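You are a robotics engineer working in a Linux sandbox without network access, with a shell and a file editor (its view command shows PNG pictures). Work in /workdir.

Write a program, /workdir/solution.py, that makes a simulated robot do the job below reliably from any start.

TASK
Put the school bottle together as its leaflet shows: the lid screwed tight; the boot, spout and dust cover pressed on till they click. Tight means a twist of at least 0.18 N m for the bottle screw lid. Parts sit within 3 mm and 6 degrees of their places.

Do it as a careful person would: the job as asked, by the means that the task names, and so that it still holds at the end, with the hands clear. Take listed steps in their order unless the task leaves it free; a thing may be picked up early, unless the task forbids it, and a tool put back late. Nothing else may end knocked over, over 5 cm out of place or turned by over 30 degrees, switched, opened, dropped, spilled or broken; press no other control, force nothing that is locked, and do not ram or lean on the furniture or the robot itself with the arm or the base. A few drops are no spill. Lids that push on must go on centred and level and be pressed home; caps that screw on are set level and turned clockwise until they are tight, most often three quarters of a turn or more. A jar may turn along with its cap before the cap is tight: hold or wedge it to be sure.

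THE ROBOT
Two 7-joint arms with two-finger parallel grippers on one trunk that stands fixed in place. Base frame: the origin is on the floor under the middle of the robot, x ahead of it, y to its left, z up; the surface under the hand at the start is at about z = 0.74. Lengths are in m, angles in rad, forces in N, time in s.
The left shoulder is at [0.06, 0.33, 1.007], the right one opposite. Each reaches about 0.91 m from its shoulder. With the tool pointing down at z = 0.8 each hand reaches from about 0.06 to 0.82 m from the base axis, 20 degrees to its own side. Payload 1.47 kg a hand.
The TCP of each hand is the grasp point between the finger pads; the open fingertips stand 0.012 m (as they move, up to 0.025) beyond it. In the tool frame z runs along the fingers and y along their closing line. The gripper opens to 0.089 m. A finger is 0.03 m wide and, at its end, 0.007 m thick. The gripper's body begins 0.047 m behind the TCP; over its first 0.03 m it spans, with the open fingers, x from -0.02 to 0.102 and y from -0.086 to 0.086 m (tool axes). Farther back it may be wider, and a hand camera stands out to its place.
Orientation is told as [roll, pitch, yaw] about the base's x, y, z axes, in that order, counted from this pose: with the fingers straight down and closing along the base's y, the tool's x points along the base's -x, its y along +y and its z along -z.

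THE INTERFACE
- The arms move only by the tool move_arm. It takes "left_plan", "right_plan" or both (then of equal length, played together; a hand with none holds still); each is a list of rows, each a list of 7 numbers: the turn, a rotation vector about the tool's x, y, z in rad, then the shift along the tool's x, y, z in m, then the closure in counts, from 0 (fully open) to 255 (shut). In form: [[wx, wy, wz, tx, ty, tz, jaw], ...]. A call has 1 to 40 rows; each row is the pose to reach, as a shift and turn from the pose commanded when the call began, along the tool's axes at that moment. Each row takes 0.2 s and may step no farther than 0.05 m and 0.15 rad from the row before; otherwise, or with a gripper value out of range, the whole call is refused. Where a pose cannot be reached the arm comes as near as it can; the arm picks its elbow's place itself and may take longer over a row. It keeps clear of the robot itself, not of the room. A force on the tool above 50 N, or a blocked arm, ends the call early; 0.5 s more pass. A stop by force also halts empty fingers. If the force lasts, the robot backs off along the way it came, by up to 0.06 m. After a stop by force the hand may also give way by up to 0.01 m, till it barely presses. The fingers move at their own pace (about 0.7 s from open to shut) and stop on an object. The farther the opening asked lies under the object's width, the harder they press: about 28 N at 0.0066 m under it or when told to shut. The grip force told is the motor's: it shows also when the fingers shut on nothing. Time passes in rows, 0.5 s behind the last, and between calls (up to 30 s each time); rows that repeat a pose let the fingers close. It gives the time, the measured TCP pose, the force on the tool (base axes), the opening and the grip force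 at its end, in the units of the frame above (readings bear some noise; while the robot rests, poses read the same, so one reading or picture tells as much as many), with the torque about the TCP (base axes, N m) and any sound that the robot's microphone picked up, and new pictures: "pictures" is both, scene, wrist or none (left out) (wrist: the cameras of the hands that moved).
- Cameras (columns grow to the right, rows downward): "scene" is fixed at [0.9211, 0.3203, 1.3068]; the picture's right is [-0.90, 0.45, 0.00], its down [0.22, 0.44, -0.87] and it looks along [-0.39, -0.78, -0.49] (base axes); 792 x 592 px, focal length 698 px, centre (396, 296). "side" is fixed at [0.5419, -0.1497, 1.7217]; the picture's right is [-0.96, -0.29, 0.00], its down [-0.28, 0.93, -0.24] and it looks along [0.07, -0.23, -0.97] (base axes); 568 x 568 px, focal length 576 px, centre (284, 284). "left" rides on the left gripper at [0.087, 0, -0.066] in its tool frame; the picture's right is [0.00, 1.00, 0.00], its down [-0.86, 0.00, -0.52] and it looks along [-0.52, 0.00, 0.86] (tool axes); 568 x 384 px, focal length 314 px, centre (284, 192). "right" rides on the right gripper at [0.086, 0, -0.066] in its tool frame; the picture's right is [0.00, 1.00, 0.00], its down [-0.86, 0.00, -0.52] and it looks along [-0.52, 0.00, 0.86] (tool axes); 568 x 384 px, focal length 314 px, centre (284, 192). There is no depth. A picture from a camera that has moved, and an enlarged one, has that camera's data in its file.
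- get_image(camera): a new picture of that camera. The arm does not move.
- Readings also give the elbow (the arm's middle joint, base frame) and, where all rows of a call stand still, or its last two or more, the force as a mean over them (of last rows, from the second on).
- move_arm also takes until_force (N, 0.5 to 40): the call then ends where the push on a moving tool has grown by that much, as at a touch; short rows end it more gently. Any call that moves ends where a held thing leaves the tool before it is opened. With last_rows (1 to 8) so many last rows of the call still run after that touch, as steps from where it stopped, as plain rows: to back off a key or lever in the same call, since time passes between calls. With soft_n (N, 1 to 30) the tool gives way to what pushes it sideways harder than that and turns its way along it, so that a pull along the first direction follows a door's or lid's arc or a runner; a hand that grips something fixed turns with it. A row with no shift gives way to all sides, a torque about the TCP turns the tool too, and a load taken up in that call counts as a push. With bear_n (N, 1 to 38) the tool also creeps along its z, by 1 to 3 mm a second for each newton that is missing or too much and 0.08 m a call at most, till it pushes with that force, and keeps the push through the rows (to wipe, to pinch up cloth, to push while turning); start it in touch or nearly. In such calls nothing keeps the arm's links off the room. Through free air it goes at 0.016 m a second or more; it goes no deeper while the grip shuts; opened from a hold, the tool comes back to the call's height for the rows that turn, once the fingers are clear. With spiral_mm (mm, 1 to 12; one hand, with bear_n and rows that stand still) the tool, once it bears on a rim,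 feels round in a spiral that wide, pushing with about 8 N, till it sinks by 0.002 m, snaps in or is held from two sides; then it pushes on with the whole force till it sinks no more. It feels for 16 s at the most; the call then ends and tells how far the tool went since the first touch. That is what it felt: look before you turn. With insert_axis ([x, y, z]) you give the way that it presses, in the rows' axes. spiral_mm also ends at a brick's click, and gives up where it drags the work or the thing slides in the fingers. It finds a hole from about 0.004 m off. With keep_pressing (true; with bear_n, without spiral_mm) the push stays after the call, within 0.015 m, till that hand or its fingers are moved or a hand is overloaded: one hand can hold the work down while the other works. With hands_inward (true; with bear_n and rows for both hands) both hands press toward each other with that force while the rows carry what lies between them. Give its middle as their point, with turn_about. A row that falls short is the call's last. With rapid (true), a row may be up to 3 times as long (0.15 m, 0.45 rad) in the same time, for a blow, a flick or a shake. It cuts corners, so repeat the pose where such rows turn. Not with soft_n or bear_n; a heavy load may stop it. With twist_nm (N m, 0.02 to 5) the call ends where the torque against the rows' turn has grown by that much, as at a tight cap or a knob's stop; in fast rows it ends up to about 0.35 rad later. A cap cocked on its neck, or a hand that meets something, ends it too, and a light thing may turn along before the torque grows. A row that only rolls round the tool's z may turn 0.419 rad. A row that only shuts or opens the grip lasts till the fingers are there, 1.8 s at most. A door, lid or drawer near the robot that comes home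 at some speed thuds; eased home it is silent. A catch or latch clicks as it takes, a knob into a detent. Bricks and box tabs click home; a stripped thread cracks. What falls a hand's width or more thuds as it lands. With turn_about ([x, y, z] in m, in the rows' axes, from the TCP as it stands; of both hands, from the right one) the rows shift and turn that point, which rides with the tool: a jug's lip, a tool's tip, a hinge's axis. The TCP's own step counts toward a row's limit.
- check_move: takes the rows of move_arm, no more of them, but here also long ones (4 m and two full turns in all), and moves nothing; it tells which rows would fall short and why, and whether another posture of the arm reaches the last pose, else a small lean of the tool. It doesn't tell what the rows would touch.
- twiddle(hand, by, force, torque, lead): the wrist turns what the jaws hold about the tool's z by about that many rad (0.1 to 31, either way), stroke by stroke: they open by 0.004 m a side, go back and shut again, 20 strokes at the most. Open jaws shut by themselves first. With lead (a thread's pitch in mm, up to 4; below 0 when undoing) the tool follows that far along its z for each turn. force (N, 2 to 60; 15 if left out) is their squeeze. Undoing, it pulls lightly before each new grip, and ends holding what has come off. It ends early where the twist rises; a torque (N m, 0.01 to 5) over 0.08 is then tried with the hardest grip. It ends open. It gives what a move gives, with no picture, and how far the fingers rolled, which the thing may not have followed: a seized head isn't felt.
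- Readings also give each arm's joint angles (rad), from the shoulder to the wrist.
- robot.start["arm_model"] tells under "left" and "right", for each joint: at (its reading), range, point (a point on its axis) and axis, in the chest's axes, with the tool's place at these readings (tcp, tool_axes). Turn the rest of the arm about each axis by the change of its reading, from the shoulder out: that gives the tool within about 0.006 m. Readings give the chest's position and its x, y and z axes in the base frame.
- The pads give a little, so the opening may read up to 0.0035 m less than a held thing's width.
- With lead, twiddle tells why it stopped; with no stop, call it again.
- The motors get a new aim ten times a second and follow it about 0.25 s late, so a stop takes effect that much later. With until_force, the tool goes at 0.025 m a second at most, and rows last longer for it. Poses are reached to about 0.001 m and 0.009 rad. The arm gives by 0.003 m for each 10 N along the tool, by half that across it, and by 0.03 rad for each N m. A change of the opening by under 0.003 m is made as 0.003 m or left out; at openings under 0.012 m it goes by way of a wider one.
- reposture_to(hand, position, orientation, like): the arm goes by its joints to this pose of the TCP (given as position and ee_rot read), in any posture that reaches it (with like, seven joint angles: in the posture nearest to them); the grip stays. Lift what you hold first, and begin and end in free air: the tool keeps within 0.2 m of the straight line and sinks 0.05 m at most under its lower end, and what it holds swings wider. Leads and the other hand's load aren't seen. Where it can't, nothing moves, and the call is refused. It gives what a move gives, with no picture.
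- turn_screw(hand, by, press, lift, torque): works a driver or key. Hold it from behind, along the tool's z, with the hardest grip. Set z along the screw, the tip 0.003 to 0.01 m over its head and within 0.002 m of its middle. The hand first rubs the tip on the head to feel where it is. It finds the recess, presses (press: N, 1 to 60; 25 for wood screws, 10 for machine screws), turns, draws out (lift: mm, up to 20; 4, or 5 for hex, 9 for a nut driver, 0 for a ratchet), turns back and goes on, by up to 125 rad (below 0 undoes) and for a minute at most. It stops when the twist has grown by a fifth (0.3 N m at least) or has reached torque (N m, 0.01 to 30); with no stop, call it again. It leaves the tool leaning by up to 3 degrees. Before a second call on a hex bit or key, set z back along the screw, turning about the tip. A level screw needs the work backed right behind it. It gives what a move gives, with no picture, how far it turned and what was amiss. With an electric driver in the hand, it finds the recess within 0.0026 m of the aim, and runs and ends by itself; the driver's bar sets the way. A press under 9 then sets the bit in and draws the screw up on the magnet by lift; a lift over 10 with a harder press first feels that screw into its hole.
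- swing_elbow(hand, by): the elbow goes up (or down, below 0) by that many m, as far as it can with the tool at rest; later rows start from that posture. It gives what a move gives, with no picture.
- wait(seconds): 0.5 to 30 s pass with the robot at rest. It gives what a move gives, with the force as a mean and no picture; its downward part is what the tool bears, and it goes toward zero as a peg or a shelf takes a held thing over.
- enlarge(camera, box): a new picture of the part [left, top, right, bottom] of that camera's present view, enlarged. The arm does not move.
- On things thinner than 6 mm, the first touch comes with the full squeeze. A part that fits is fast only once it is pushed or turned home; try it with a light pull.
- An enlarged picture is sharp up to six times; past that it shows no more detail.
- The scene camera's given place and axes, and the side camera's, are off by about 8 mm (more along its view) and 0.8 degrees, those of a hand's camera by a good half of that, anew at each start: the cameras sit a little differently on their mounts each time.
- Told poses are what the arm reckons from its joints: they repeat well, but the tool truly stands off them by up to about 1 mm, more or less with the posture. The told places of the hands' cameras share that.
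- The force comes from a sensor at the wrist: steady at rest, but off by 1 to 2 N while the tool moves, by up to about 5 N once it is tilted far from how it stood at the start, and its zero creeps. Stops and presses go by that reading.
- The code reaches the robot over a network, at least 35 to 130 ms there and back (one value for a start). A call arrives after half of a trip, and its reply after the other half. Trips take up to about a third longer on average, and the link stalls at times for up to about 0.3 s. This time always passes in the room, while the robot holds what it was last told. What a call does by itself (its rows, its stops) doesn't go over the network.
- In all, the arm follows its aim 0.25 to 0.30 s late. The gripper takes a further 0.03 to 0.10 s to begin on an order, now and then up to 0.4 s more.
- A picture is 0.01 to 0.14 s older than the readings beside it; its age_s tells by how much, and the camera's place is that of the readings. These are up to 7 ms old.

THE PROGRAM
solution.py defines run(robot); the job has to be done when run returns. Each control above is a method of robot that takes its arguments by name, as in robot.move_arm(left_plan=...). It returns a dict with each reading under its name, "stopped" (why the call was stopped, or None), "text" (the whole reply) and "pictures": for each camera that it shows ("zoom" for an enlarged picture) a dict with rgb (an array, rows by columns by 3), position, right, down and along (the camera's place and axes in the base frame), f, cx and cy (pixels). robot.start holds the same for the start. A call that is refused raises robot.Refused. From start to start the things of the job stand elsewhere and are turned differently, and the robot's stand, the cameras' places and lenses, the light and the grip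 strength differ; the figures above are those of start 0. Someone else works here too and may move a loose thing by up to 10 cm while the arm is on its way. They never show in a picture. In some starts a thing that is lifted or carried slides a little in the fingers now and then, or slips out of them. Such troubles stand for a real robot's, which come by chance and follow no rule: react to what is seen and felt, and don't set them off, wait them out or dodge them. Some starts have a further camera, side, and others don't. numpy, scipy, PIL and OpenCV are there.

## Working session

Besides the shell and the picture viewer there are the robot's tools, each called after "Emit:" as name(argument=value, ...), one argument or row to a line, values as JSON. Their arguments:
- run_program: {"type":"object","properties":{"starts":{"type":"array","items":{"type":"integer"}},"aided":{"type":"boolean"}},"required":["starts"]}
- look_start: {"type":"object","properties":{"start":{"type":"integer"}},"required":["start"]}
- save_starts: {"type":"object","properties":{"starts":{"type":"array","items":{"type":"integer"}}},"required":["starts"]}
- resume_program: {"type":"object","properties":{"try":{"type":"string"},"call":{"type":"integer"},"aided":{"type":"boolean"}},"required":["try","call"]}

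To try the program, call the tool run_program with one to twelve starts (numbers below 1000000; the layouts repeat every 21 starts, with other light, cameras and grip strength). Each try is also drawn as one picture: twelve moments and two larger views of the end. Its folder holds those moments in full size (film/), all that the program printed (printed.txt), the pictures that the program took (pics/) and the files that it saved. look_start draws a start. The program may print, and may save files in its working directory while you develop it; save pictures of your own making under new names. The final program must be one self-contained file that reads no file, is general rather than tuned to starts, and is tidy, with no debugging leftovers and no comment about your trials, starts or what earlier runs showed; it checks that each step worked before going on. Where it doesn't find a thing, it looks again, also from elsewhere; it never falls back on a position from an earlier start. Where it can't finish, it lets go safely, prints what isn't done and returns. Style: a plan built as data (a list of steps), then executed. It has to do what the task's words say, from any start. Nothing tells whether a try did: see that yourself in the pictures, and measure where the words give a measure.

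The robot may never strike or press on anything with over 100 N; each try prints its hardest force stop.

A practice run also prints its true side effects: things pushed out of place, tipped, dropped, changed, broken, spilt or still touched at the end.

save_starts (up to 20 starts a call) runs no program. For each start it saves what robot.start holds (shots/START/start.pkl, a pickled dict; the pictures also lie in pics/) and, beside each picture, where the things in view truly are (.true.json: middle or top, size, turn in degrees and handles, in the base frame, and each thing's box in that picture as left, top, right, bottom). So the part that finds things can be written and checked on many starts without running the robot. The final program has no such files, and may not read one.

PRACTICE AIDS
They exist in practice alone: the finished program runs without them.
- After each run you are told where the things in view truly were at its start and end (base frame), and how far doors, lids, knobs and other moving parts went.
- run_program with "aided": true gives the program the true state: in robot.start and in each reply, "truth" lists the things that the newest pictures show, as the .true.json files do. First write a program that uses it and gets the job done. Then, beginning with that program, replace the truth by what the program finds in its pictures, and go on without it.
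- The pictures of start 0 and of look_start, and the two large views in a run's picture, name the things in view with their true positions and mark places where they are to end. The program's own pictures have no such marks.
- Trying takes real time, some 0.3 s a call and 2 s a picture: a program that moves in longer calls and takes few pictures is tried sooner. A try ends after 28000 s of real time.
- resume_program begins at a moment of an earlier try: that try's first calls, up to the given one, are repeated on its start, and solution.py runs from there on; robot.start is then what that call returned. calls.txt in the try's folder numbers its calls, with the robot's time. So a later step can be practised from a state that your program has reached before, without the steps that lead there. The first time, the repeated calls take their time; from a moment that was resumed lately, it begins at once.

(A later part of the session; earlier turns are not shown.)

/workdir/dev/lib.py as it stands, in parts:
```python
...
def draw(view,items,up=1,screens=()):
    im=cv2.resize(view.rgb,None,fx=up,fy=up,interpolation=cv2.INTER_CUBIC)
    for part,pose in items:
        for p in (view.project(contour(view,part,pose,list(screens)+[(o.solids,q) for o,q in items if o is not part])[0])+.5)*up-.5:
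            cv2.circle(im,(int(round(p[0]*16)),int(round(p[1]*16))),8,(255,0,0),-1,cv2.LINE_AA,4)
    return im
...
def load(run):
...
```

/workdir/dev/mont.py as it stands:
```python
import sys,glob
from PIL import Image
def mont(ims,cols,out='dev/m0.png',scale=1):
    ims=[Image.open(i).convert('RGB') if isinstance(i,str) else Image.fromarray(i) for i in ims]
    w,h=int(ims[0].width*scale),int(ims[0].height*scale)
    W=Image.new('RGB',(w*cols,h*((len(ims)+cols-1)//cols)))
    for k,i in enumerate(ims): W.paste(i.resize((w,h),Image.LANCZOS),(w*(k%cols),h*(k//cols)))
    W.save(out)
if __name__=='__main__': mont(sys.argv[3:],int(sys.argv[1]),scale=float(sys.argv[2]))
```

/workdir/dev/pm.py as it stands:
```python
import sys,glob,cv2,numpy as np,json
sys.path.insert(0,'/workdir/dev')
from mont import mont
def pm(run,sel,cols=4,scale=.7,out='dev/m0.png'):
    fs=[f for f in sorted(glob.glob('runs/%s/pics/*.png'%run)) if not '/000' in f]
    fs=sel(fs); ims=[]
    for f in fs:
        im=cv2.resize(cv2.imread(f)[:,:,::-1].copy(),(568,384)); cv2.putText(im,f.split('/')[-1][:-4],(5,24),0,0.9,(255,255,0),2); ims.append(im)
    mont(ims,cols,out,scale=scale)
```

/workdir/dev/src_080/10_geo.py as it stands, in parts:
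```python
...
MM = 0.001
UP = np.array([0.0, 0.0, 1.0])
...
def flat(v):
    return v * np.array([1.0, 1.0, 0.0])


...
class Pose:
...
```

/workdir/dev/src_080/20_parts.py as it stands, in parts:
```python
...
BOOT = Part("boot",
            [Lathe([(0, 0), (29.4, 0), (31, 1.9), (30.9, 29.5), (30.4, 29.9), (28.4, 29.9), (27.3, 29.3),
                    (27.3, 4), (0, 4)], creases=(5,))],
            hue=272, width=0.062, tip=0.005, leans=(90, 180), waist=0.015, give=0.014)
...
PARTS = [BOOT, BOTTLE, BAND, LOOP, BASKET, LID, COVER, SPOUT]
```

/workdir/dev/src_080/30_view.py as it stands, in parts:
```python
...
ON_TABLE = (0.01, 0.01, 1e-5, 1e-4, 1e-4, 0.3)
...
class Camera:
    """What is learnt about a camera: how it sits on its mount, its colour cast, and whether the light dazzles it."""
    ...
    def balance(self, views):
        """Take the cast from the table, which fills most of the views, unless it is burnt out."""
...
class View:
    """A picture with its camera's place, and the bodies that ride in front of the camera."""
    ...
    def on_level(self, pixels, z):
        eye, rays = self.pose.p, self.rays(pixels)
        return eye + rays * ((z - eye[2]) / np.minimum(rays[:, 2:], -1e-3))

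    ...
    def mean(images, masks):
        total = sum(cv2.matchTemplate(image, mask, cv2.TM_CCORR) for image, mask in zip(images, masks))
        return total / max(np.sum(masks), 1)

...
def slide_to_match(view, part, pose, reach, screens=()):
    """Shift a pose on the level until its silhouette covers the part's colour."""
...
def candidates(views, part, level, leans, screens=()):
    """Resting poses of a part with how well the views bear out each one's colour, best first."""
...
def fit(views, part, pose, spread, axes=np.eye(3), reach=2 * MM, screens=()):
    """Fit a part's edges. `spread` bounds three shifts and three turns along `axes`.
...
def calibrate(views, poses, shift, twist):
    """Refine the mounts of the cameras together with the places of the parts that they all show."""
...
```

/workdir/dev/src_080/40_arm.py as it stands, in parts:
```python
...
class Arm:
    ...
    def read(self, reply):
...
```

```bash
cd /workdir; cat src/30_view.py
```

```text
# ---------------------------------------------------------------- pictures

# How far a fit may shift (m) and turn (rad) a part.
ON_TABLE = (0.01, 0.01, 1e-5, 1e-4, 1e-4, 0.3)
ON_BOTTLE = (0.005, 0.005, 0.005, 0.1, 0.1, 0.3)
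STILL_IN_HAND = (0.0003, 0.001, 1e-5, 0.01, 1e-4, 0.1)
SLID_IN_HAND = (0.005, 0.001, 0.005, 0.02, 0.2, 0.2)


def chroma(logs):
    r, g, b = np.moveaxis(logs, -1, 0)
    return r - (g + b) / 2 + 0.866j * (g - b)


class Camera:
    """What is learnt about a camera: how it sits on its mount, its colour cast, and whether the light dazzles it."""
    WOOD = 0.21 + 0.10j

    def __init__(self):
        self.mount, self.cast, self.dazzled = np.zeros(6), 0j, False

    def balance(self, views):
        """Take the cast from the table, which fills most of the views, unless it is burnt out."""
        self.dazzled = np.mean([view.burnt.mean() for view in views]) > 0.3
        if self.dazzled:
            return
        colours = np.concatenate([chroma(np.log(view.smooth[::4, ::4] + 8)).ravel() for view in views])
        usual = self.WOOD
        for radius in (0.2, 0.15, 0.12):
            near = colours[np.abs(colours - usual) < radius]
            usual = near.mean() if len(near) else usual
        self.cast = usual - self.WOOD


class View:
    """A picture with its camera's place, and the bodies that ride in front of the camera."""

    def __init__(self, picture, camera, screens=()):
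        self.rgb = np.asarray(picture["rgb"])
        self.smooth = cv2.GaussianBlur(self.rgb.astype(np.float32), (0, 0), 0.8)
        self.told = Pose(picture["position"], np.array([picture[k] for k in ("right", "down", "along")]).T)
        self.f, self.centre = picture["f"], np.array([picture["cx"], picture["cy"]]) - 0.5
        self.size = np.array(self.rgb.shape[1::-1])
        self.camera, self.screens, self.colours = camera, list(screens), {}

    @property
    def pose(self):
        return self.told * Pose(self.camera.mount[:3], turn(self.camera.mount[3:]))

    def project(self, points):
        q = self.pose.local(points)
        return self.centre + self.f * q[..., :2] / np.maximum(q[..., 2:], 1e-4)

    def pixels(self, points):
        """The rows and columns nearest to where the points show."""
        return tuple(np.clip(self.project(points), 0, self.size - 1).round().astype(int).T[::-1])

    def rays(self, pixels):
        xy = (np.atleast_2d(pixels) - self.centre) / self.f
        return np.c_[xy, np.ones(len(xy))] @ self.pose.R.T

    def on_level(self, pixels, z):
        eye, rays = self.pose.p, self.rays(pixels)
        return eye + rays * ((z - eye[2]) / np.minimum(rays[:, 2:], -1e-3))

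    def scale(self, point):
        """Pixels per metre at a point."""
        return self.f / max(self.pose.local(point)[2], 0.01)

    def contains(self, pixels, margin=0):
        return np.all((pixels >= margin) & (pixels <= self.size - 1 - margin), axis=-1)

    def sees(self, points, screens=()):
        eye = self.pose.p
        return self.contains(self.project(points), 2) & (first_hit([*self.screens, *screens], eye, points - eye) > 0.99)

    @cached_property
    def tones(self):
        """The hue (degrees) and saturation of each pixel."""
        colour = chroma(np.log(self.smooth + 8)) - self.camera.cast
        return np.angle(colour, deg=True), np.abs(colour)

    @cached_property
    def wood(self):
        hue, saturation = self.tones
        return (hue > -10) & (hue < 55) & (saturation > 0.06) & (self.smooth.max(2) > 45)

    @cached_property
    def table(self):
        return self.wood & (self.tones[1] < 0.48)

    @cached_property
    def against_table(self):
        """How much brighter, warmer and yellower each pixel is than the table around it."""
        logs = np.log(self.smooth + 8)
        usual = np.median(logs[self.table] if self.table.any() else logs.reshape(-1, 3), axis=0)
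        small = cv2.resize(np.where(self.table[..., None], logs, usual), None, fx=0.25, fy=0.25)
        ground = cv2.medianBlur((small * 45).astype(np.uint8), 21).astype(np.float32) / 45
        r, g, b = (logs - cv2.resize(ground, tuple(self.size))).transpose(2, 0, 1)
        return g, r - b, g - b

    @cached_property
    def burnt(self):
        """The pixels that are white from too much light, and so could show anything."""
        return (self.smooth.min(2) > 248).astype(np.float32)

    @cached_property
    def glare(self):
        """How much each pixel looks like a face that the light has bleached."""
        return (ramp(self.against_table[0], 0.15, 0.3) * ramp(self.tones[1], 0.4, 0.25)).astype(np.float32)

    def colour(self, part):
        """How much each pixel has the colour of the part, from 0 to 1."""
        if part not in self.colours:
            hue, saturation = self.tones
            bright, warm, yellow = self.against_table
            if part.hue is None:
                like = ramp(0.15 * bright - warm, 0.1, 0.2) * ramp(saturation, 0.22, 0.14) * ramp(bright, -0.9, -0.6)
            else:
                off = np.abs(np.degrees(wrap(np.radians(hue - part.hue))))
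                like = ramp(off - 20 * self.camera.dazzled, 26, 14) * ramp(saturation, 0.06, 0.16)
                if 0 < part.hue < 90:
                    clipped = ramp(self.smooth[..., 0], 240, 250) * ramp(np.abs(hue - 52), 22, 14)
                    like = np.maximum(like * ramp(bright + 1.1 * warm, 0.18, 0.36),
                                      clipped * ramp(yellow, 0.03, 0.07) * ramp(bright, 0.03, 0.1))
                if part is LOOP:    # the floor has its hue, but is darker
                    like = like * np.maximum(ramp(bright + warm - yellow, -0.25, -0.05), 0.3)
            self.colours[part] = like.astype(np.float32)
        return self.colours[part]


def match(view, part, pose, reach, screens=()):
    """Slide the part's silhouette over its colour: best shift in px, score and the share in sight."""
    eye, middle = view.pose.p, pose.apply(part.middle)
    corners = view.project(pose.apply(part.cloud))
    low, high = corners.min(0), corners.max(0)
    if np.any(high < 0) or np.any(low > view.size) or np.any(high - low > 3 * view.size):
        return np.zeros(2), 0.0, 0.0
    cell = max(1.0, np.sqrt(np.prod(high - low)) / 36)
    slack = 1 + int(reach * view.scale(middle) / cell)
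    grid = np.stack(np.meshgrid(*(np.arange(a - (slack + 4) * cell, b + (slack + 5) * cell, cell)
                                  for a, b in zip(low, high))), -1)
    core = grid[slack:-slack, slack:-slack]
    depths = np.array([first_hit([(member.solids, pose * place)], eye, view.rays(core.reshape(-1, 2)))
                       for member, place in part.members.items()]).reshape(-1, *core.shape[:2])
    inside = np.isfinite(depths.min(0)).astype(np.float32)
    around = cv2.dilate(inside, cv2.getStructuringElement(cv2.MORPH_ELLIPSE, (7, 7))) - inside
    depth = first_hit([*view.screens, *screens], eye, view.rays(grid.reshape(-1, 2))).reshape(grid.shape[:2])
    clear = (view.contains(grid) & (depth > view.pose.local(middle)[2])).astype(np.float32)

    def sampled(image):
        return clear * cv2.remap(image, grid.astype(np.float32), None, cv2.INTER_LINEAR)

    def mean(images, masks):
        total = sum(cv2.matchTemplate(image, mask, cv2.TM_CCORR) for image, mask in zip(images, masks))
        return total / max(np.sum(masks), 1)

    masks = [inside * (depths.argmin(0) == k) for k in range(len(depths))]
    likes = [sampled(view.colour(member)) for member in part.members]
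    glares = np.maximum(likes, 0.8 * sampled(view.glare * (1 - view.burnt)))
    possible, share = np.maximum(glares, 0.8 * sampled(view.burnt)), mean([clear], [inside])
    filled = np.minimum(mean(possible, masks), 5 * mean(likes, masks)) / np.maximum(share, 0.4)
    score = filled - mean([glares.max(0)], [around]) / np.maximum(mean([clear], [around]), 0.4)
    row, column = np.unravel_index(score.argmax(), score.shape)
    return (np.array([column, row]) - slack) * cell, score[row, column], share[row, column]


def slide_to_match(view, part, pose, reach, screens=()):
    """Shift a pose on the level until its silhouette covers the part's colour."""
    score = 0.0
    for span in (reach, reach / 3):
        middle = pose.apply(part.middle)
        shift, score, _ = match(view, part, pose, span, screens)
        pose = pose + (view.on_level(view.project(middle) + shift, middle[2])[0] - middle)
    return pose, score


def coverage(view, part, pose, screens=(), least=0.15):
    """The share of what should show of a part that has its colour; None if less than `least` of it is in sight."""
    eye, facing, likes, glares = view.pose.p, 0, [], []
    for member, place in part.members.items():
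        points = (pose * place).apply(member.cloud)
        points = points[first_hit([(part.solids, pose)], eye, points - eye) > 0.99]
        pixels = view.pixels(points[view.sees(points, screens)])
        facing += len(points)
        likes.extend(view.colour(member)[pixels])
        glares.extend(np.maximum(view.glare[pixels], view.burnt[pixels]))
    if len(likes) <= least * facing:
        return None
    return min(np.maximum(likes, glares).mean(), 5 * np.mean(likes))


def blobs(view, part, level):
    """The places on the table of patches that have the part's colour and about its size."""
    mask = np.max([view.colour(member) for member in part.members], axis=0) > 0.5
    mask = cv2.morphologyEx(mask.astype(np.uint8), cv2.MORPH_CLOSE, np.ones((3, 3)))
    _, _, stats, centres = cv2.connectedComponentsWithStats(mask)
    found = []
    for (left, top, width, height, area), centre in zip(stats[1:], centres[1:]):
        if area >= 12:
            place = view.on_level(centre, level + part.middle[2])[0]
            size = part.size * view.scale(place)
            if area > 0.12 * size ** 2 and max(width, height) < 3.6 * size and np.linalg.norm(place[:2]) < 1.2:
                around = view.table[max(0, top - 10):top + height + 10, max(0, left - 10):left + width + 10].mean()
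                found.append((around * min(area / size ** 2, 0.5), flat(place) + level * UP))
    return [place for _, place in sorted(found, key=lambda item: -item[0])[:5]]


def candidates(views, part, level, leans, screens=()):
    """Resting poses of a part with how well the views bear out each one's colour, best first."""
    found, tried = [], []
    for view in views:
        for place in blobs(view, part, level):
            if any(np.linalg.norm(place - other) < 8 * MM for other in tried):
                continue
            tried.append(place)
            for lean in leans:
                slid = [slide_to_match(view, part, part.resting(lean, spin, place), part.size, screens)
                        for spin in part.spins(lean, 16)]
                least = max(0.3, max(score for _, score in slid) - 0.1)
                for pose in (pose for pose, score in slid if score > least):
                    scores, shares = np.array([match(other, part, pose, 8 * MM, screens)[1:] for other in views]).T
                    weights = ramp(shares, 0.3, 0.8)
                    found.append((pose, scores @ weights / (weights.sum() + 0.4)))
    return sorted(found, key=lambda item: -item[1])


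def find(views, part, level, leans, screens=()):
    """The resting pose that suits the part's colour and edges best, and a score from 0 to 1."""
    best = None, 0.0
    for pose, score in candidates(views, part, level, leans, screens)[:5]:
        pose, support = fit(views, part, pose, ON_TABLE, reach=4 * MM, screens=screens)
        best = max(best, (pose, np.sqrt(max(score, 0) * support)), key=lambda item: item[1])
    return best


def tell_lie(views, closes, part, place, screens):
    """Try every way that a part can rest near a place: the pose whose edges the close views support best."""
    fits = []
    for lean in np.radians([0, *part.leans]):
        for spin in part.spins(lean, 12):
            pose = part.resting(lean, spin, place)
            pose.p = np.median([slide_to_match(view, part, pose, 0.015, screens)[0].p for view in views], axis=0)
            fits.append(fit(views, part, pose, ON_TABLE, reach=4 * MM, screens=screens))
    lies = []
    for pose, _ in sorted(fits, key=lambda item: -item[1])[:8]:
        supports = [fit([close], part, pose, ON_TABLE, reach=1.5 * MM, screens=screens)[1] for close in closes]
        lies.append((pose, sum(supports) / max(len(closes), 2)))
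    log("  lies", *["%d/%d:%.2f" % (np.degrees(q.lean), np.degrees(bearing(q.axis)), s) for q, s in lies])
    return max(lies, key=lambda item: item[1] + 0.05 * (item[0].lean < 0.2))


def contour(view, part, pose, screens):
    """The visible edge points of a part, and how a shift of each moves it across its edge (px per m)."""
    camera, body = view.pose, [(part.solids, pose)]
    lines = [solid.lines(pose.local(camera.p), max(0.7 * MM, 1.5 / view.scale(pose.p))) for solid in part.firm]
    points, tangents, creases = (np.concatenate(column) for column in zip(*lines))
    points = pose.apply(points)
    rays = points - camera.p
    across = unit(np.cross(rays, tangents @ pose.R.T))
    one, other = (first_hit(body, camera.p, rays + sign * 2e-5 * across) for sign in (1, -1))
    near, far = np.minimum(one, other), np.maximum(one, other)
    keep = (near < 1.03) & ((far > 1.03) | creases & (near > 0.995))
    points, rays, across = points[keep], rays[keep], (across * np.where(one > other, 1, -1)[:, None])[keep]
    backed = creases[keep] | (far[keep] >= first_hit(screens, camera.p, rays))
    in_picture = (across @ camera.R)[:, :2]
    length = np.linalg.norm(in_picture, axis=1, keepdims=True)
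    gradient = across / length * view.f / (rays @ camera.axis)[:, None]
    keep = backed & view.sees(points, screens) & view.sees(points + 0.5 * MM * across, screens)
    return points[keep], (in_picture / length)[keep], gradient[keep]


def measure_edges(view, part, pose, reach, screens=()):
    """For each contour point, the offset in px of the picture's edge, and a weight."""
    points, normals, gradient = contour(view, part, pose, screens)
    reach = max(1.5, reach * view.scale(pose.apply(part.middle)))
    ticks = np.arange(-np.ceil(reach) - 2, np.ceil(reach) + 2.1, 0.5)
    xy = view.project(points)[:, None] + normals[:, None] * ticks[:, None]
    values = np.stack([map_coordinates(view.smooth[..., c], [xy[..., 1], xy[..., 0]], order=1, mode="nearest")
                       for c in range(3)], -1)
    change, ticks = np.linalg.norm(values[:, 2:] - values[:, :-2], axis=2), ticks[1:-1]
    best = np.clip((change * np.exp(-0.5 * (ticks / reach) ** 2)).argmax(1), 2, len(ticks) - 3)
    near = np.take_along_axis(change, best[:, None] + np.arange(-2, 3), 1)
    peak = near - near.min(1, keepdims=True) + 1e-6
    offset = ticks[best] + 0.5 * (peak @ np.arange(-2, 3)) / peak.sum(1)
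    return points, gradient, offset, np.clip((near[:, 2] - 4) / 8, 0, 1)


def robust_solve(rows, values, weights, noise, prior, spread):
    """Least squares that discounts outliers, pulled toward `prior` with the given spreads."""
    x = np.zeros(len(prior))
    for _ in range(6):
        w = weights / (1 + ((values - rows @ x) / noise) ** 2) ** 2
        x = np.linalg.solve(rows.T @ (rows * w[:, None]) + np.diag(spread ** -2.0),
                            rows.T @ (w * values) + prior * spread ** -2.0)
    return x


def fit(views, part, pose, spread, axes=np.eye(3), reach=2 * MM, screens=()):
    """Fit a part's edges. `spread` bounds three shifts and three turns along `axes`.

    Returns the pose and the share of the visible contour that an edge supports.
    """
    total, spread, support = np.zeros(6), np.array(spread, float), 0.0
    if len(part.members) > 1:
        spread[5] = 1e-5    # the firm solids of an assembly are round, so they cannot tell its turn
    for span in np.geomspace(reach, 0.3 * MM, 6).repeat(2):
        centre, rows, values, weights, noise, close = pose.apply(part.middle), [], [], [], [], []
        for view in views:
            points, gradient, offset, weight = measure_edges(view, part, pose, span, screens)
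            rows.append(np.c_[gradient @ axes, np.cross(points - centre, gradient) @ axes])
            values.append(offset)
            weights.append(0.2 * weight)
            noise.append(np.full(len(offset), max(1.0, span * view.scale(centre))))
            close.append(np.maximum(weight * (np.abs(offset) < max(0.8, 0.3 * MM * view.scale(centre))),
                                    0.3 * view.burnt[view.pixels(points)]))
        if sum(map(len, values)) < 12:
            return pose, 0.0
        step = robust_solve(*map(np.concatenate, (rows, values, weights, noise)), -total, spread)
        total += step
        pose = pose.turned(turn(axes @ step[3:]), centre) + axes @ step[:3]
        support = np.concatenate(close).mean()
    return pose, support


def fit_either(view, part, pose, narrow, wide, axes=np.eye(3), start=None, screens=()):
    """The narrow fit, unless the picture bears out a wide one clearly better."""
    first = fit([view], part, pose, narrow, axes, 1.5 * MM + part.play, screens)
    second = max(fit([view], part, start or pose, wide, axes, 1.5 * MM, screens),
                 fit([view], part, first[0], wide, axes, MM, screens), key=lambda item: item[1])
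    log("  either", *[x for q, s in (first, second) for x in ((q.p - pose.p) @ axes * 1e3, np.degrees(np.cross(pose.axis, q.axis)) @ axes, s)])
    return second if second[1] > first[1] + 0.1 else first


def calibrate(views, poses, shift, twist):
    """Refine the mounts of the cameras together with the places of the parts that they all show."""
    cameras, parts = list(dict.fromkeys(view.camera for view in views)), list(poses)
    first, before = 6 * len(cameras), np.concatenate([camera.mount for camera in cameras])
    spread = np.array(([shift] * 3 + [twist] * 3) * len(cameras) + [0.01, 0.01, 0.3] * len(parts))
    for span in np.geomspace(shift, shift / 8, 6).repeat(2):
        rows, values, weights, noise = [], [], [], []
        for view, (k, part) in itertools.product(views, enumerate(parts)):
            pose, camera, c, p = poses[part], view.pose, 6 * cameras.index(view.camera), first + 3 * k
            screens = [(other.solids, poses[other]) for other in parts if other is not part]
            points, gradient, offset, weight = measure_edges(view, part, pose, span, screens)
            block = np.zeros((len(points), len(spread)))
            block[:, c:c + 6] = -np.c_[gradient @ camera.R, np.cross(points - camera.p, gradient) @ camera.R]
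            block[:, p:p + 3] = np.c_[gradient[:, :2], np.cross(points - pose.p, gradient)[:, 2]]
            rows.append(block)
            values.append(offset)
            weights.append(0.2 * weight)
            noise.append(np.full(len(offset), max(1.0, span * view.scale(pose.p))))
        prior = np.r_[before - np.concatenate([camera.mount for camera in cameras]), np.zeros(3 * len(parts))]
        step = robust_solve(*map(np.concatenate, (rows, values, weights, noise)), prior, spread)
        for camera, change in zip(cameras, step[:first].reshape(-1, 6)):
            camera.mount = camera.mount + change
        for part, (dx, dy, spin) in zip(parts, step[first:].reshape(-1, 3)):
            poses[part] = poses[part].turned(turn(spin * UP), poses[part].p) + [dx, dy, 0]
```

```bash
cd /workdir; ls runs/080_start60033/pics | grep png | head -90 | tr '\n' ' '; echo; sed -n 1,60p runs/080_start60033/calls.txt | cut -c1-150; cat dev/lib.py
```

```text
000_left.png 000_right.png 000_scene.png 000_side.png 006_right.png 009_right.png 013_right.png 017_right.png 031_right.png 032_zoom.png 033_zoom.png 038_right.png 039_zoom.png 040_zoom.png 057_right.png 058_zoom.png 063_right.png 064_zoom.png 069_right.png 070_zoom.png 079_right.png 083_right.png 086_right.png 090_right.png 096_right.png 097_zoom.png 101_right.png 102_zoom.png 107_right.png 108_zoom.png 114_right.png 117_right.png 120_right.png 124_right.png 129_right.png 130_zoom.png 135_right.png 136_zoom.png 140_right.png 141_zoom.png 147_right.png 150_right.png 153_right.png 158_right.png 163_right.png 164_zoom.png 169_right.png 170_zoom.png 174_right.png 175_zoom.png 182_right.png 186_right.png 189_right.png 192_right.png 197_right.png 198_zoom.png 202_right.png 203_zoom.png 208_right.png 209_zoom.png 214_right.png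 217_right.png 221_right.png 226_right.png 231_right.png 232_zoom.png 236_right.png 237_zoom.png 241_right.png 242_zoom.png 247_right.png 252_right.png 255_right.png 258_right.png 263_right.png 264_zoom.png 268_right.png 269_zoom.png 273_right.png 274_zoom.png 279_right.png 280_zoom.png 284_right.png 285_zoom.png 292_right.png 293_zoom.png 294_zoom.png 303_right.png 308_right.png 309_zoom.png 
1 2.3 s move_arm
2 3.1 s move_arm
3 5.0 s move_arm
4 6.0 s move_arm
5 6.1 s get_image
6 9.0 s move_arm
7 10.1 s move_arm
8 10.2 s get_image
9 13.1 s move_arm
10 14.2 s move_arm
11 14.3 s get_image
12 17.3 s move_arm
13 18.4 s move_arm
14 18.5 s get_image
15 50.5 s move_arm
16 53.3 s move_arm
17 63.5 s move_arm
18 66.1 s move_arm
19 68.9 s move_arm
20 70.1 s move_arm
21 72.8 s move_arm
22 73.6 s move_arm
23 74.7 s move_arm
24 74.8 s get_image
25 75.3 s enlarge
26 75.7 s enlarge
27 80.5 s move_arm
28 83.3 s move_arm
29 84.4 s move_arm
30 84.5 s get_image
31 85.0 s enlarge
32 85.5 s enlarge
33 90.2 s move_arm
34 92.0 s move_arm
35 92.9 s move_arm
36 94.3 s move_arm
37 96.7 s move_arm
38 99.0 s move_arm
39 102.1 s move_arm
40 103.4 s move_arm
41 104.6 s move_arm
42 105.5 s move_arm
43 107.2 s move_arm
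44 108.2 s move_arm
45 108.5 s get_image
46 108.7 s enlarge
47 112.6 s move_arm
48 113.7 s move_arm
49 114.7 s move_arm
50 114.8 s get_image
51 115.0 s enlarge
52 118.9 s move_arm
53 120.0 s move_arm
54 121.1 s move_arm
55 121.2 s get_image
56 121.3 s enlarge
57 123.4 s move_arm
58 125.9 s move_arm
59 126.8 s move_arm
60 132.4 s reposture_to
import glob,pickle,sys,time,json
sys.path.insert(0,'/workdir/dev')
from mont import mont
for _f in sorted(glob.glob('/workdir/src/*.py')): exec(compile(open(_f).read(),_f,'exec'))
np.set_printoptions(precision=2,suppress=True,linewidth=200)
TN={'bottle boot':BOOT,'school bottle':BOTTLE,'grip band':BAND,'carry loop':LOOP,'fruit basket insert':BASKET,'bottle screw lid':LID,'drinking spout':SPOUT,'dust cover':COVER}
def tposes(truth):
    P={}
    for t in truth:
        if t['name'] in TN:
            a=np.radians(t['yaw']); p=np.r_[t['centre'][:2],.74]
            if t['name']=='carry loop': p-=0.012*heading(a)
            P[TN[t['name']]]=Pose(p,turn(a*UP))
    return P
def draw(view,items,up=1,screens=()):
    im=cv2.resize(view.rgb,None,fx=up,fy=up,interpolation=cv2.INTER_CUBIC)
    for part,pose in items:
        for p in (view.project(contour(view,part,pose,list(screens)+[(o.solids,q) for o,q in items if o is not part])[0])+.5)*up-.5:
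            cv2.circle(im,(int(round(p[0]*16)),int(round(p[1]*16))),8,(255,0,0),-1,cv2.LINE_AA,4)
    return im
def fingers0(p,R,w=.0888):
    e=0.012+np.sqrt(0.055**2-(0.035465-(0.0889-w)/2)**2)-0.042039
    return [([Box((-.017,.017),(s*w/2,s*(w/2+.018)),(-.06,e+.001)) for s in(-1,1)],Pose(p,R))]
PN={p.name:p for p in PARTS}
def load(run):
    import os
    d=sorted(glob.glob('/workdir/runs/%s*'%run))[0]; out=[None]
    for e in pickle.load(open(d+'/pics.pkl','rb')):
        C=Camera(); C.dazzled=run.endswith('_start0'); C.mount=e['mount']; C.cast=e['cast']
        v=View({**e['pic'],'rgb':cv2.imdecode(e['pic']['rgb'],1)},C); v.e=e; N=dict(PN); w=None
        for k,(n,p,R) in enumerate(e.get('work') or []): w=w.plus(N[n],Pose(p,R)) if k else N[n]
        if w: N[w.name]=w
        v.work=w; v.places={N[k]:Pose(*q) for k,q in e['places'].items()}
        if 'hand' in e:
            v.hand=v.told*Pose(*e['hfc']); v.screens=[(fingers(e['width']),v.hand)]
            if e['held']: v.places[PN[e['held'][0]]]=v.hand*Pose(*e['held'][1:])
        out.append(v)
    return out
def show(run,ks,cols=3,scale=1):
    V=load(run); mont([draw(V[k],list(V[k].places.items())) for k in ks],cols,scale=scale)
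log=lambda *a:None
```

```bash
cd /workdir; python3 -c "
import sys; sys.path.insert(0,'dev')
from pm import pm
pm('080_start60033', lambda fs:[f for f in fs if 'zoom' in f][:24], 6, .5)
"
```

```text
(no output)
```

View /workdir/dev/m0.png

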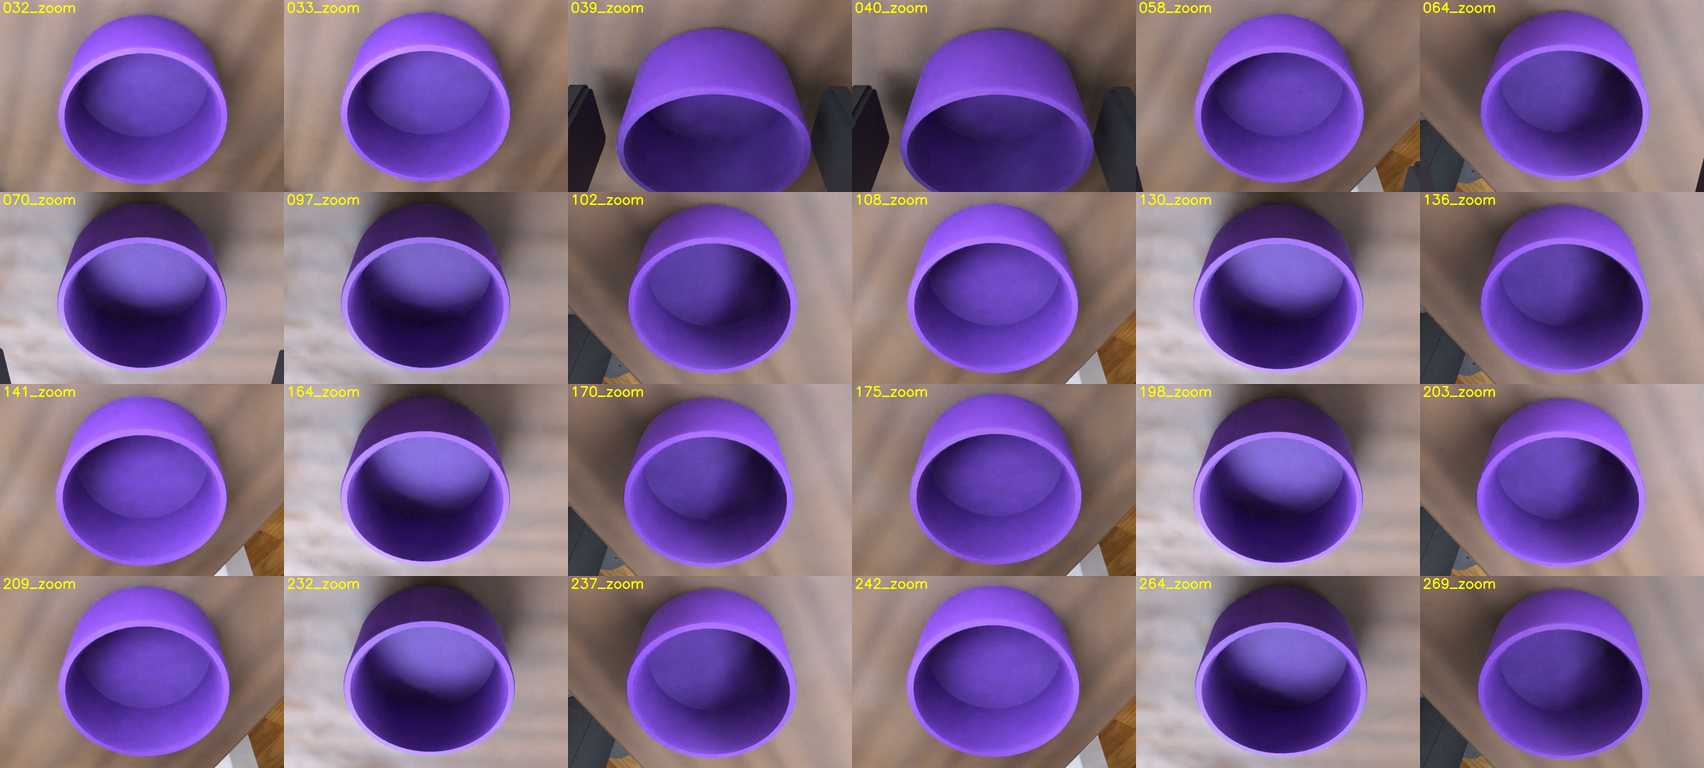

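```bash
cd /workdir; cat runs/080_start60033/pics/058_zoom.json | head -40; grep -n -i boot runs/080_start60033/*.txt | head; ls runs/080_start60033; cat > dev/t1.py <<'E'
exec(open('/workdir/dev/lib.py').read())
def pic(run,k):
    f=glob.glob('/workdir/runs/%s/pics/%03d_*.png'%(run,k))[0]
    j=json.load(open(f[:-4]+'.json')); j['rgb']=cv2.imread(f)[:,:,::-1].copy(); return j
E
```

```text
{"position": [0.6181, -0.2631, 0.8843], "right": [-0.9627, 0.2705, 0.0011], "down": [0.2321, 0.8238, 0.5172], "along": [0.1391, 0.4982, -0.8559], "f": 735.1, "cx": 274.6, "cy": 166.2, "age_s": 0.014}runs/080_start60033/printed.txt:1:check the camera against the boot: the views of the boot do not agree
runs/080_start60033/printed.txt:2:check the camera against the boot: the views of the boot do not agree
runs/080_start60033/printed.txt:3:check the camera against the boot: the views of the boot do not agree
runs/080_start60033/printed.txt:4:check the camera against the boot: the views of the boot do not agree
runs/080_start60033/printed.txt:5:check the camera against the boot: the views of the boot do not agree
runs/080_start60033/printed.txt:6:check the camera against the boot: the views of the boot do not agree
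calls.txt
film
film.png
pics
printed.txt
solution.py
```

```bash
cd /workdir; cat > dev/t2.py <<'E'
exec(open('/workdir/dev/t1.py').read())
run='080_start60033'
C=Camera()
views=[View(pic(run,k),C) for k in (6,9,13,17)]
C.balance(views)
rough={part: found[0][0] for part in PARTS if (found:=candidates(views,part,.74,[0.0])) and found[0][1]>.55}
calibrate(views,rough,5*MM,0.008)
print('dazzled',C.dazzled,len(rough),C.mount*1e3)
m0=C.mount.copy()
for ks in ((58,64,70),(97,102,108),(130,136,141),(264,269,274)):
  for lev in (0.738,0.739,0.74,0.741,0.742,0.744):
    C.mount=m0.copy()
    V=[View(pic(run,k),C) for k in ks]
    p=V[-1].on_level(V[-1].size/2,lev+.012)[0]; pose=Pose(flat(p)+lev*UP)
    pose=slide_to_match(V[-1],BOOT,pose,0.015)[0]
    poses={BOOT:fit(V,BOOT,pose,ON_TABLE,reach=4*MM)[0]}
    calibrate(V,poses,3*MM,1e-5)
    print(ks,lev,poses[BOOT].p*1e3,C.mount*1e3,np.array([fit([v],BOOT,poses[BOOT],[1e-5]*6,reach=MM)[1] for v in V]))
    if lev==.74 and ks[0]==58: mont([draw(v,[(BOOT,poses[BOOT])]) for v in V],3)
E
python3 dev/t2.py; ls -t dev/*.png | head -2
```

```text
dazzled False 8 [ -1.52  -0.92   5.14  10.25   3.57 -11.72]
(58, 64, 70) 0.738 [ 638.47 -181.87  738.  ] [ -0.59  -1.45   8.36  10.25   3.57 -11.72] [0.9  0.95 0.33]
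(58, 64, 70) 0.739 [ 638.46 -181.87  739.  ] [ -0.59  -0.93   7.5   10.25   3.57 -11.72] [0.9  0.94 0.33]
(58, 64, 70) 0.74 [ 638.46 -181.87  740.  ] [ -0.59  -0.42   6.65  10.25   3.57 -11.72] [0.9  0.94 0.33]
(58, 64, 70) 0.741 [ 638.46 -181.88  741.  ] [ -0.58   0.09   5.8   10.25   3.57 -11.72] [0.9  0.94 0.33]
(58, 64, 70) 0.742 [ 638.46 -181.88  741.99] [ -0.58   0.6    4.94  10.25   3.57 -11.72] [0.9  0.94 0.32]
(58, 64, 70) 0.744 [ 638.45 -181.89  744.  ] [ -0.57   1.63   3.22  10.25   3.57 -11.72] [0.9  0.94 0.33]
(97, 102, 108) 0.738 [ 638.43 -181.9   738.  ] [ -0.45  -1.56   8.37  10.25   3.57 -11.72] [0.36 0.94 0.9 ]
(97, 102, 108) 0.739 [ 638.43 -181.9   739.  ] [ -0.45  -1.04   7.52  10.25   3.57 -11.72] [0.35 0.94 0.89]
(97, 102, 108) 0.74 [ 638.43 -181.9   740.  ] [ -0.45  -0.52   6.65  10.25   3.57 -11.72] [0.35 0.94 0.89]
(97, 102, 108) 0.741 [ 638.42 -181.9   741.  ] [ -0.45  -0.01   5.8   10.25   3.57 -11.72] [0.35 0.94 0.89]
(97, 102, 108) 0.742 [ 638.42 -181.9   741.99] [ -0.45   0.5    4.95  10.25   3.57 -11.72] [0.35 0.94 0.9 ]
(97, 102, 108) 0.744 [ 638.41 -181.91  744.  ] [ -0.45   1.54   3.23  10.25   3.57 -11.72] [0.35 0.94 0.9 ]
(130, 136, 141) 0.738 [ 638.51 -181.84  738.  ] [ -0.37  -1.55   8.45  10.25   3.57 -11.72] [0.38 0.94 0.9 ]
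(130, 136, 141) 0.739 [ 638.51 -181.85  739.  ] [ -0.37  -1.03   7.6   10.25   3.57 -11.72] [0.37 0.94 0.9 ]
(130, 136, 141) 0.74 [ 638.51 -181.85  740.01] [ -0.38  -0.51   6.74  10.25   3.57 -11.72] [0.37 0.94 0.9 ]
(130, 136, 141) 0.741 [ 638.51 -181.86  741.  ] [ -0.38  -0.     5.89  10.25   3.57 -11.72] [0.36 0.94 0.9 ]
(130, 136, 141) 0.742 [ 638.51 -181.86  741.99] [ -0.38   0.51   5.04  10.25   3.57 -11.72] [0.37 0.94 0.9 ]
(130, 136, 141) 0.744 [ 638.51 -181.87  744.  ] [ -0.38   1.55   3.32  10.25   3.57 -11.72] [0.36 0.94 0.9 ]
(264, 269, 274) 0.738 [ 638.95 -181.91  738.  ] [ -0.37  -1.97   9.45  10.25   3.57 -11.72] [0.96 0.96 0.58]
(264, 269, 274) 0.739 [ 638.95 -181.91  739.  ] [ -0.37  -1.45   8.59  10.25   3.57 -11.72] [0.95 0.96 0.58]
(264, 269, 274) 0.74 [ 638.95 -181.91  740.  ] [ -0.37  -0.94   7.74  10.25   3.57 -11.72] [0.95 0.96 0.58]
(264, 269, 274) 0.741 [ 638.95 -181.91  741.  ] [ -0.37  -0.42   6.88  10.25   3.57 -11.72] [0.96 0.96 0.58]
(264, 269, 274) 0.742 [ 638.95 -181.91  742.  ] [ -0.37   0.1    6.03  10.25   3.57 -11.72] [0.95 0.96 0.58]
(264, 269, 274) 0.744 [ 638.96 -181.91  744.  ] [ -0.37   1.13   4.32  10.25   3.57 -11.72] [0.96 0.96 0.58]
dev/m0.png
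dev/m1.png
```

View /workdir/dev/m0.png

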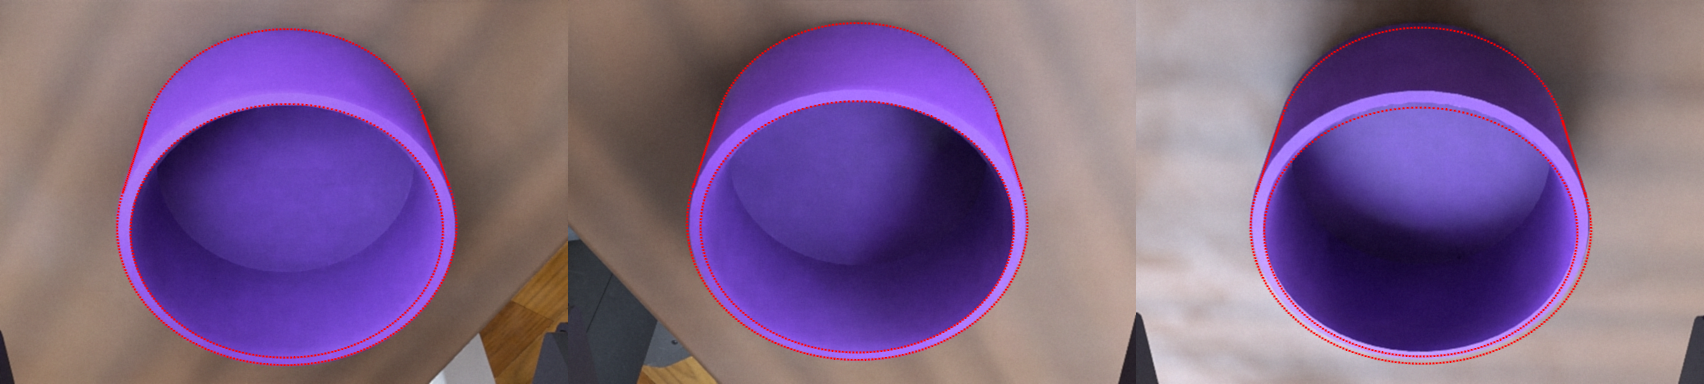

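```bash
cd /workdir; cat > dev/t3.py <<'E'
exec(open('/workdir/dev/t1.py').read())
import os
from multiprocessing import Pool
def one(d):
    run=os.path.basename(d)
    fs=sorted(glob.glob(d+'/pics/*.png'), key=lambda f:int(os.path.basename(f).split('_')[0]))
    fs=[(int(os.path.basename(f).split('_')[0]),os.path.basename(f).split('_')[1][:-4]) for f in fs]
    fs=[f for f in fs if f[0]>0]
    C=Camera()
    views=[View(pic(run,k),C) for k,n in fs[:4]]
    C.balance(views)
    rough={part: found[0][0] for part in PARTS if (found:=candidates(views,part,.74,[0.0])) and found[0][1]>.55}
    if not C.dazzled: calibrate(views,rough,5*MM,0.008)
    m0=C.mount.copy()
    # first triple right,zoom x3 with differing yaw
    ks=None
    for i in range(len(fs)-5):
        if [n for k,n in fs[i:i+6]]==['right','zoom']*3:
            P=[pic(run,fs[i+j][0]) for j in (1,3,5)]
            r=[np.array(p['right']) for p in P]
            if r[0]@r[1]<0.3 and r[1]@r[2]<0.3: ks=[fs[i+j][0] for j in (1,3,5)]; break
    if ks is None: return run+' none'
    out=run+' %d '%C.dazzled
    for new in (0,1):
        C.mount=m0.copy(); lev=.74
        V=[View(pic(run,k),C) for k in ks]
        own=[]
        for v in V:
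            p=v.on_level(v.size/2,lev+.012)[0]
            own.append(slide_to_match(v,BOOT,Pose(flat(p)+lev*UP),0.015)[0])
        if new:
            own=[fit([v],BOOT,o,ON_TABLE,reach=3*MM)[0] for v,o in zip(V,own)]
            mid=np.mean([o.p for o in own],axis=0)
            C.mount=C.mount+np.r_[np.mean([(mid-o.p)@v.told.R for v,o in zip(V,own)],axis=0),0,0,0]
            poses={BOOT:Pose(mid)}
        else:
            poses={BOOT:fit(V,BOOT,own[-1],ON_TABLE,reach=4*MM)[0]}
        calibrate(V,poses,3*MM,1e-5)
        out+=' | %s %s %s'%(poses[BOOT].p[:2]*1e3,C.mount[:3]*1e3,np.array([fit([v],BOOT,poses[BOOT],[1e-5]*6,reach=MM)[1] for v in V]))
    return out
if __name__=='__main__':
    ds=sorted(glob.glob('/workdir/runs/080_*')+glob.glob('/workdir/runs/078_*')+glob.glob('/workdir/runs/072_*'))
    with Pool(4) as p:
        for r in p.imap(one,ds): print(r,flush=True)
E
nproc; OMP_NUM_THREADS=1 python3 dev/t3.py
```

```text
2
072_start50001 0  | [ 538.54 -290.25] [-2.31  1.2   4.53] [0.9  0.94 0.97] | [ 538.54 -290.25] [-2.31  1.2   4.53] [0.9  0.94 0.97]
072_start50002 0  | [ 391.2  -419.83] [0.07 1.12 0.27] [0.97 0.95 0.99] | [ 391.2  -419.83] [0.07 1.12 0.26] [0.97 0.95 0.99]
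072_start50003 0  | [ 607.57 -180.91] [-4.18 -0.16 -6.85] [0.   0.41 0.27] | [ 614.27 -256.57] [ 2.52 62.55 39.09] [0.   0.18 0.  ]
072_start50004 0  | [ 600.03 -219.73] [-4.57 -1.18  7.74] [0.89 0.93 0.94] | [ 600.03 -219.74] [-4.57 -1.18  7.74] [0.89 0.93 0.94]
072_start50005 0  | [ 640.06 -180.35] [-2.65  4.84  8.11] [0.   0.91 0.92] | [ 641.46 -245.95] [-36.5    4.44   6.99] [0.   0.04 0.  ]
072_start50006 0  | [ 609.75 -211.27] [4.92 3.78 1.75] [0.   0.95 0.95] | [ 610.59 -279.48] [15.27 63.54 34.27] [0.09 0.24 0.  ]
072_start50007 0  | [ 389.42 -418.41] [-3.61 -1.35  4.2 ] [0.   0.99 0.94] | [ 487.95 -394.89] [51.46 18.58 15.29] [0.   0.04 0.  ]
072_start50008 0  | [ 640.1  -179.05] [-1.78 -2.53 -0.98] [0.97 0.94 0.9 ] | [ 640.11 -179.05] [-1.78 -2.53 -0.98] [0.98 0.94 0.89]
072_start50009 0  | [ 570.05 -309.84] [ 0.33 -0.02  0.85] [0.93 0.97 0.95] | [ 570.05 -309.84] [ 0.33 -0.01  0.84] [0.93 0.97 0.94]
072_start50010 0  | [ 410.81 -410.19] [ 2.3   2.03 15.67] [0.93 0.92 0.96] | [ 410.81 -410.19] [ 2.3   2.03 15.67] [0.92 0.92 0.96]
072_start50011 0  | [ 409.88 -409.67] [1.94 2.19 1.03] [0.93 0.92 0.97] | [ 409.88 -409.67] [1.94 2.19 1.02] [0.93 0.92 0.97]
072_start50012 0  | [ 380.47 -421.01] [-1.94 -9.69 -4.17] [0.94 0.91 0.81] | [ 380.47 -421.01] [-1.94 -9.69 -4.17] [0.94 0.91 0.8 ]
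078_start50013 0  | [ 637.88 -182.51] [ 0.46  0.86 -8.01] [0.7  0.92 0.97] | [ 637.88 -182.51] [ 0.46  0.86 -8.01] [0.7  0.92 0.97]
078_start50014 0  | [ 389.12 -420.83] [3.13 2.96 1.59] [0.94 0.91 0.92] | [ 389.12 -420.83] [3.13 2.96 1.59] [0.94 0.91 0.92]
078_start50015 0  | [ 640.67 -179.62] [-6.86 -2.02  0.82] [0.99 0.97 0.94] | [ 640.67 -179.62] [-6.86 -2.03  0.83] [0.99 0.97 0.94]
078_start50016 0  | [ 641.08 -180.16] [1.07 0.3  2.31] [0.9  0.97 0.96] | [ 641.08 -180.16] [1.07 0.29 2.31] [0.9  0.97 0.96]
078_start50017 0  | [ 387.68 -421.28] [ 0.3   2.28 -2.63] [0.96 0.92 0.87] | [ 387.68 -421.28] [ 0.3   2.28 -2.62] [0.96 0.92 0.87]
078_start50018 0  | [ 379.95 -420.31] [ 5.3  -1.18 -5.29] [0.97 0.97 0.99] | [ 379.95 -420.31] [ 5.3  -1.17 -5.31] [0.97 0.97 0.99]
078_start50019 0  | [ 409.27 -409.3 ] [-1.2  -1.53  3.72] [0.94 0.92 0.9 ] | [ 409.27 -409.3 ] [-1.2  -1.53  3.72] [0.94 0.92 0.9 ]
078_start50020 0  | [ 360.33 -430.1 ] [1.24 6.99 0.83] [0.   0.97 0.91] | [ 458.64 -430.27] [-4.47 37.01 17.48] [0. 0. 0.]
078_start50021 0  | [ 640.51 -180.17] [ 1.5  -0.98  4.46] [0.99 0.98 0.93] | [ 640.51 -180.17] [ 1.5  -0.98  4.46] [0.99 0.98 0.93]
078_start50022 0  | [ 540.05 -290.83] [-4.5  -1.12  4.6 ] [0.91 0.94 0.96] | [ 540.05 -290.83] [-4.5  -1.12  4.59] [0.91 0.94 0.97]
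078_start50023 0  | [ 371.76 -535.81] [-0.33  1.67 -6.83] [0.65 0.64 0.65] | [ 371.76 -535.82] [-0.33  1.67 -6.82] [0.65 0.64 0.65]
078_start50030 0  | [ 570.96 -309.01] [ 1.9  -2.74  2.01] [0.89 0.92 0.95] | [ 570.96 -309.01] [ 1.9  -2.74  2.01] [0.89 0.92 0.96]
080_start60019 0  | [ 390.63 -420.26] [0.23 4.52 2.14] [0.98 0.95 0.92] | [ 390.63 -420.26] [0.23 4.52 2.14] [0.98 0.95 0.92]
080_start60021 0  | [ 599.88 -220.79] [ 0.02 -7.07 -1.31] [0.89 0.92 0.94] | [ 599.88 -220.79] [ 0.02 -7.07 -1.31] [0.89 0.92 0.94]
080_start60022 0  | [ 640.02 -181.75] [-0.52  3.81 -0.23] [0.92 0.94 0.91] | [ 640.02 -181.75] [-0.52  3.81 -0.23] [0.92 0.94 0.9 ]
080_start60025 0  | [ 640.26 -181.36] [-0.37  0.07 -3.46] [0.98 0.95 0.89] | [ 640.26 -181.36] [-0.37  0.07 -3.47] [0.98 0.95 0.89]
080_start60026 0  | [ 571.63 -310.38] [ 0.97 -0.29  6.8 ] [0.9  0.9  0.98] | [ 571.63 -310.38] [ 0.97 -0.29  6.8 ] [0.9  0.9  0.98]
080_start60027 0  | [ 417.53 -407.93] [-1.    0.45 -4.86] [0.93 0.95 0.91] | [ 417.53 -407.93] [-1.    0.45 -4.85] [0.94 0.95 0.91]
080_start60029 0  | [ 389.54 -421.12] [-0.71  5.87 -5.  ] [0.97 0.92 0.97] | [ 389.54 -421.12] [-0.71  5.87 -5.  ] [0.97 0.92 0.97]
080_start60031 0  | [ 390.12 -419.26] [ 2.07 -0.42  1.1 ] [0.97 0.96 0.92] | [ 390.12 -419.26] [ 2.06 -0.41  1.08] [0.97 0.96 0.92]
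080_start60033 0  | [ 638.46 -181.87] [-0.59 -0.42  6.65] [0.9  0.94 0.33] | [ 638.46 -181.88] [-0.58 -0.42  6.64] [0.9  0.95 0.32]
080_start60034 0  | [ 390.33 -419.71] [-2.98  1.18 -2.06] [0.96 0.98 0.99] | [ 390.33 -419.71] [-2.98  1.18 -2.07] [0.96 0.98 0.99]
080_start60036 0  | [ 411.49 -410.02] [-5.71 -1.38  2.25] [0.94 0.94 0.99] | [ 411.49 -410.02] [-5.71 -1.37  2.25] [0.94 0.94 0.99]
080_start60038 0  | [ 641.19 -177.24] [-0.35  2.24  6.84] [0.95 0.96 0.69] | [ 641.2  -177.24] [-0.35  2.24  6.83] [0.95 0.96 0.69]
```

```bash
cd /workdir; cmp solution.py dev/final_080.py && echo same; cat > dev/t4.py <<'E'
exec(open('/workdir/dev/t1.py').read())
for run,kss in (('080_start60033',((58,64,70),(97,102,108),(264,269,274))),):
  C=Camera()
  views=[View(pic(run,k),C) for k in (6,9,13,17)]
  C.balance(views)
  rough={part: found[0][0] for part in PARTS if (found:=candidates(views,part,.74,[0.0])) and found[0][1]>.55}
  calibrate(views,rough,5*MM,0.008); m0=C.mount.copy()
  for ks in kss:
    C.mount=m0.copy(); lev=.74
    V=[View(pic(run,k),C) for k in ks]
    pose=slide_to_match(V[-1],BOOT,Pose(flat(V[-1].on_level(V[-1].size/2,lev+.012)[0])+lev*UP),0.015)[0]
    poses={BOOT:fit(V,BOOT,pose,ON_TABLE,reach=4*MM)[0]}
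    calibrate(V,poses,3*MM,1e-5)
    for k,v in zip(ks,V):
        best=max((fit([v],BOOT,poses[BOOT]+[x*MM,y*MM,0],ON_TABLE,reach=1.2*MM) for x in(-1.5,0,1.5) for y in (-1.5,0,1.5)),key=lambda i:i[1])
        b3=max((fit([v],BOOT,poses[BOOT]+[x*MM,y*MM,0],(.01,.01,.01,1e-4,1e-4,.3),reach=1.2*MM) for x in(-1.5,0,1.5) for y in (-1.5,0,1.5)),key=lambda i:i[1])
        print(k,'eye',v.told.p*1e3,'own-joint',(best[0].p-poses[BOOT].p)*1e3,round(best[1],2),'| free z',(b3[0].p-poses[BOOT].p)*1e3,round(b3[1],2))
E
python3 dev/t4.py
```

```text
same
58 eye [ 618.1 -263.1  884.3] own-joint [0.05 0.02 0.  ] 0.9 | free z [-0.01 -0.13  0.26] 0.9
64 eye [ 723.6 -160.   885.4] own-joint [-0.02 -0.04 -0.  ] 0.95 | free z [-0.14 -0.09 -0.21] 0.95
70 eye [ 576.2 -118.5  883.7] own-joint [-0.79  0.61 -0.01] 0.96 | free z [-0.58  0.36 -0.61] 0.96
97 eye [ 577.2 -118.2  884.6] own-joint [-1.06  0.73 -0.01] 0.95 | free z [-0.84  0.46 -0.64] 0.95
102 eye [ 721.9 -159.8  885. ] own-joint [-0.01 -0.01 -0.  ] 0.94 | free z [-0.17 -0.07 -0.28] 0.96
108 eye [ 614.6 -264.5  884.2] own-joint [ 0.02 -0.01  0.  ] 0.89 | free z [-0.07 -0.19  0.3 ] 0.9
264 eye [ 576.1 -116.9  884.6] own-joint [-0.1 -0.  -0. ] 0.95 | free z [-0.03 -0.07 -0.16] 0.95
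269 eye [ 723.6 -162.6  883.5] own-joint [ 0.08 -0.08  0.  ] 0.96 | free z [ 0.19 -0.04  0.19] 0.96
274 eye [ 615.  -263.7  884.9] own-joint [0.22 0.59 0.  ] 0.89 | free z [0.05 0.28 0.62] 0.9
```

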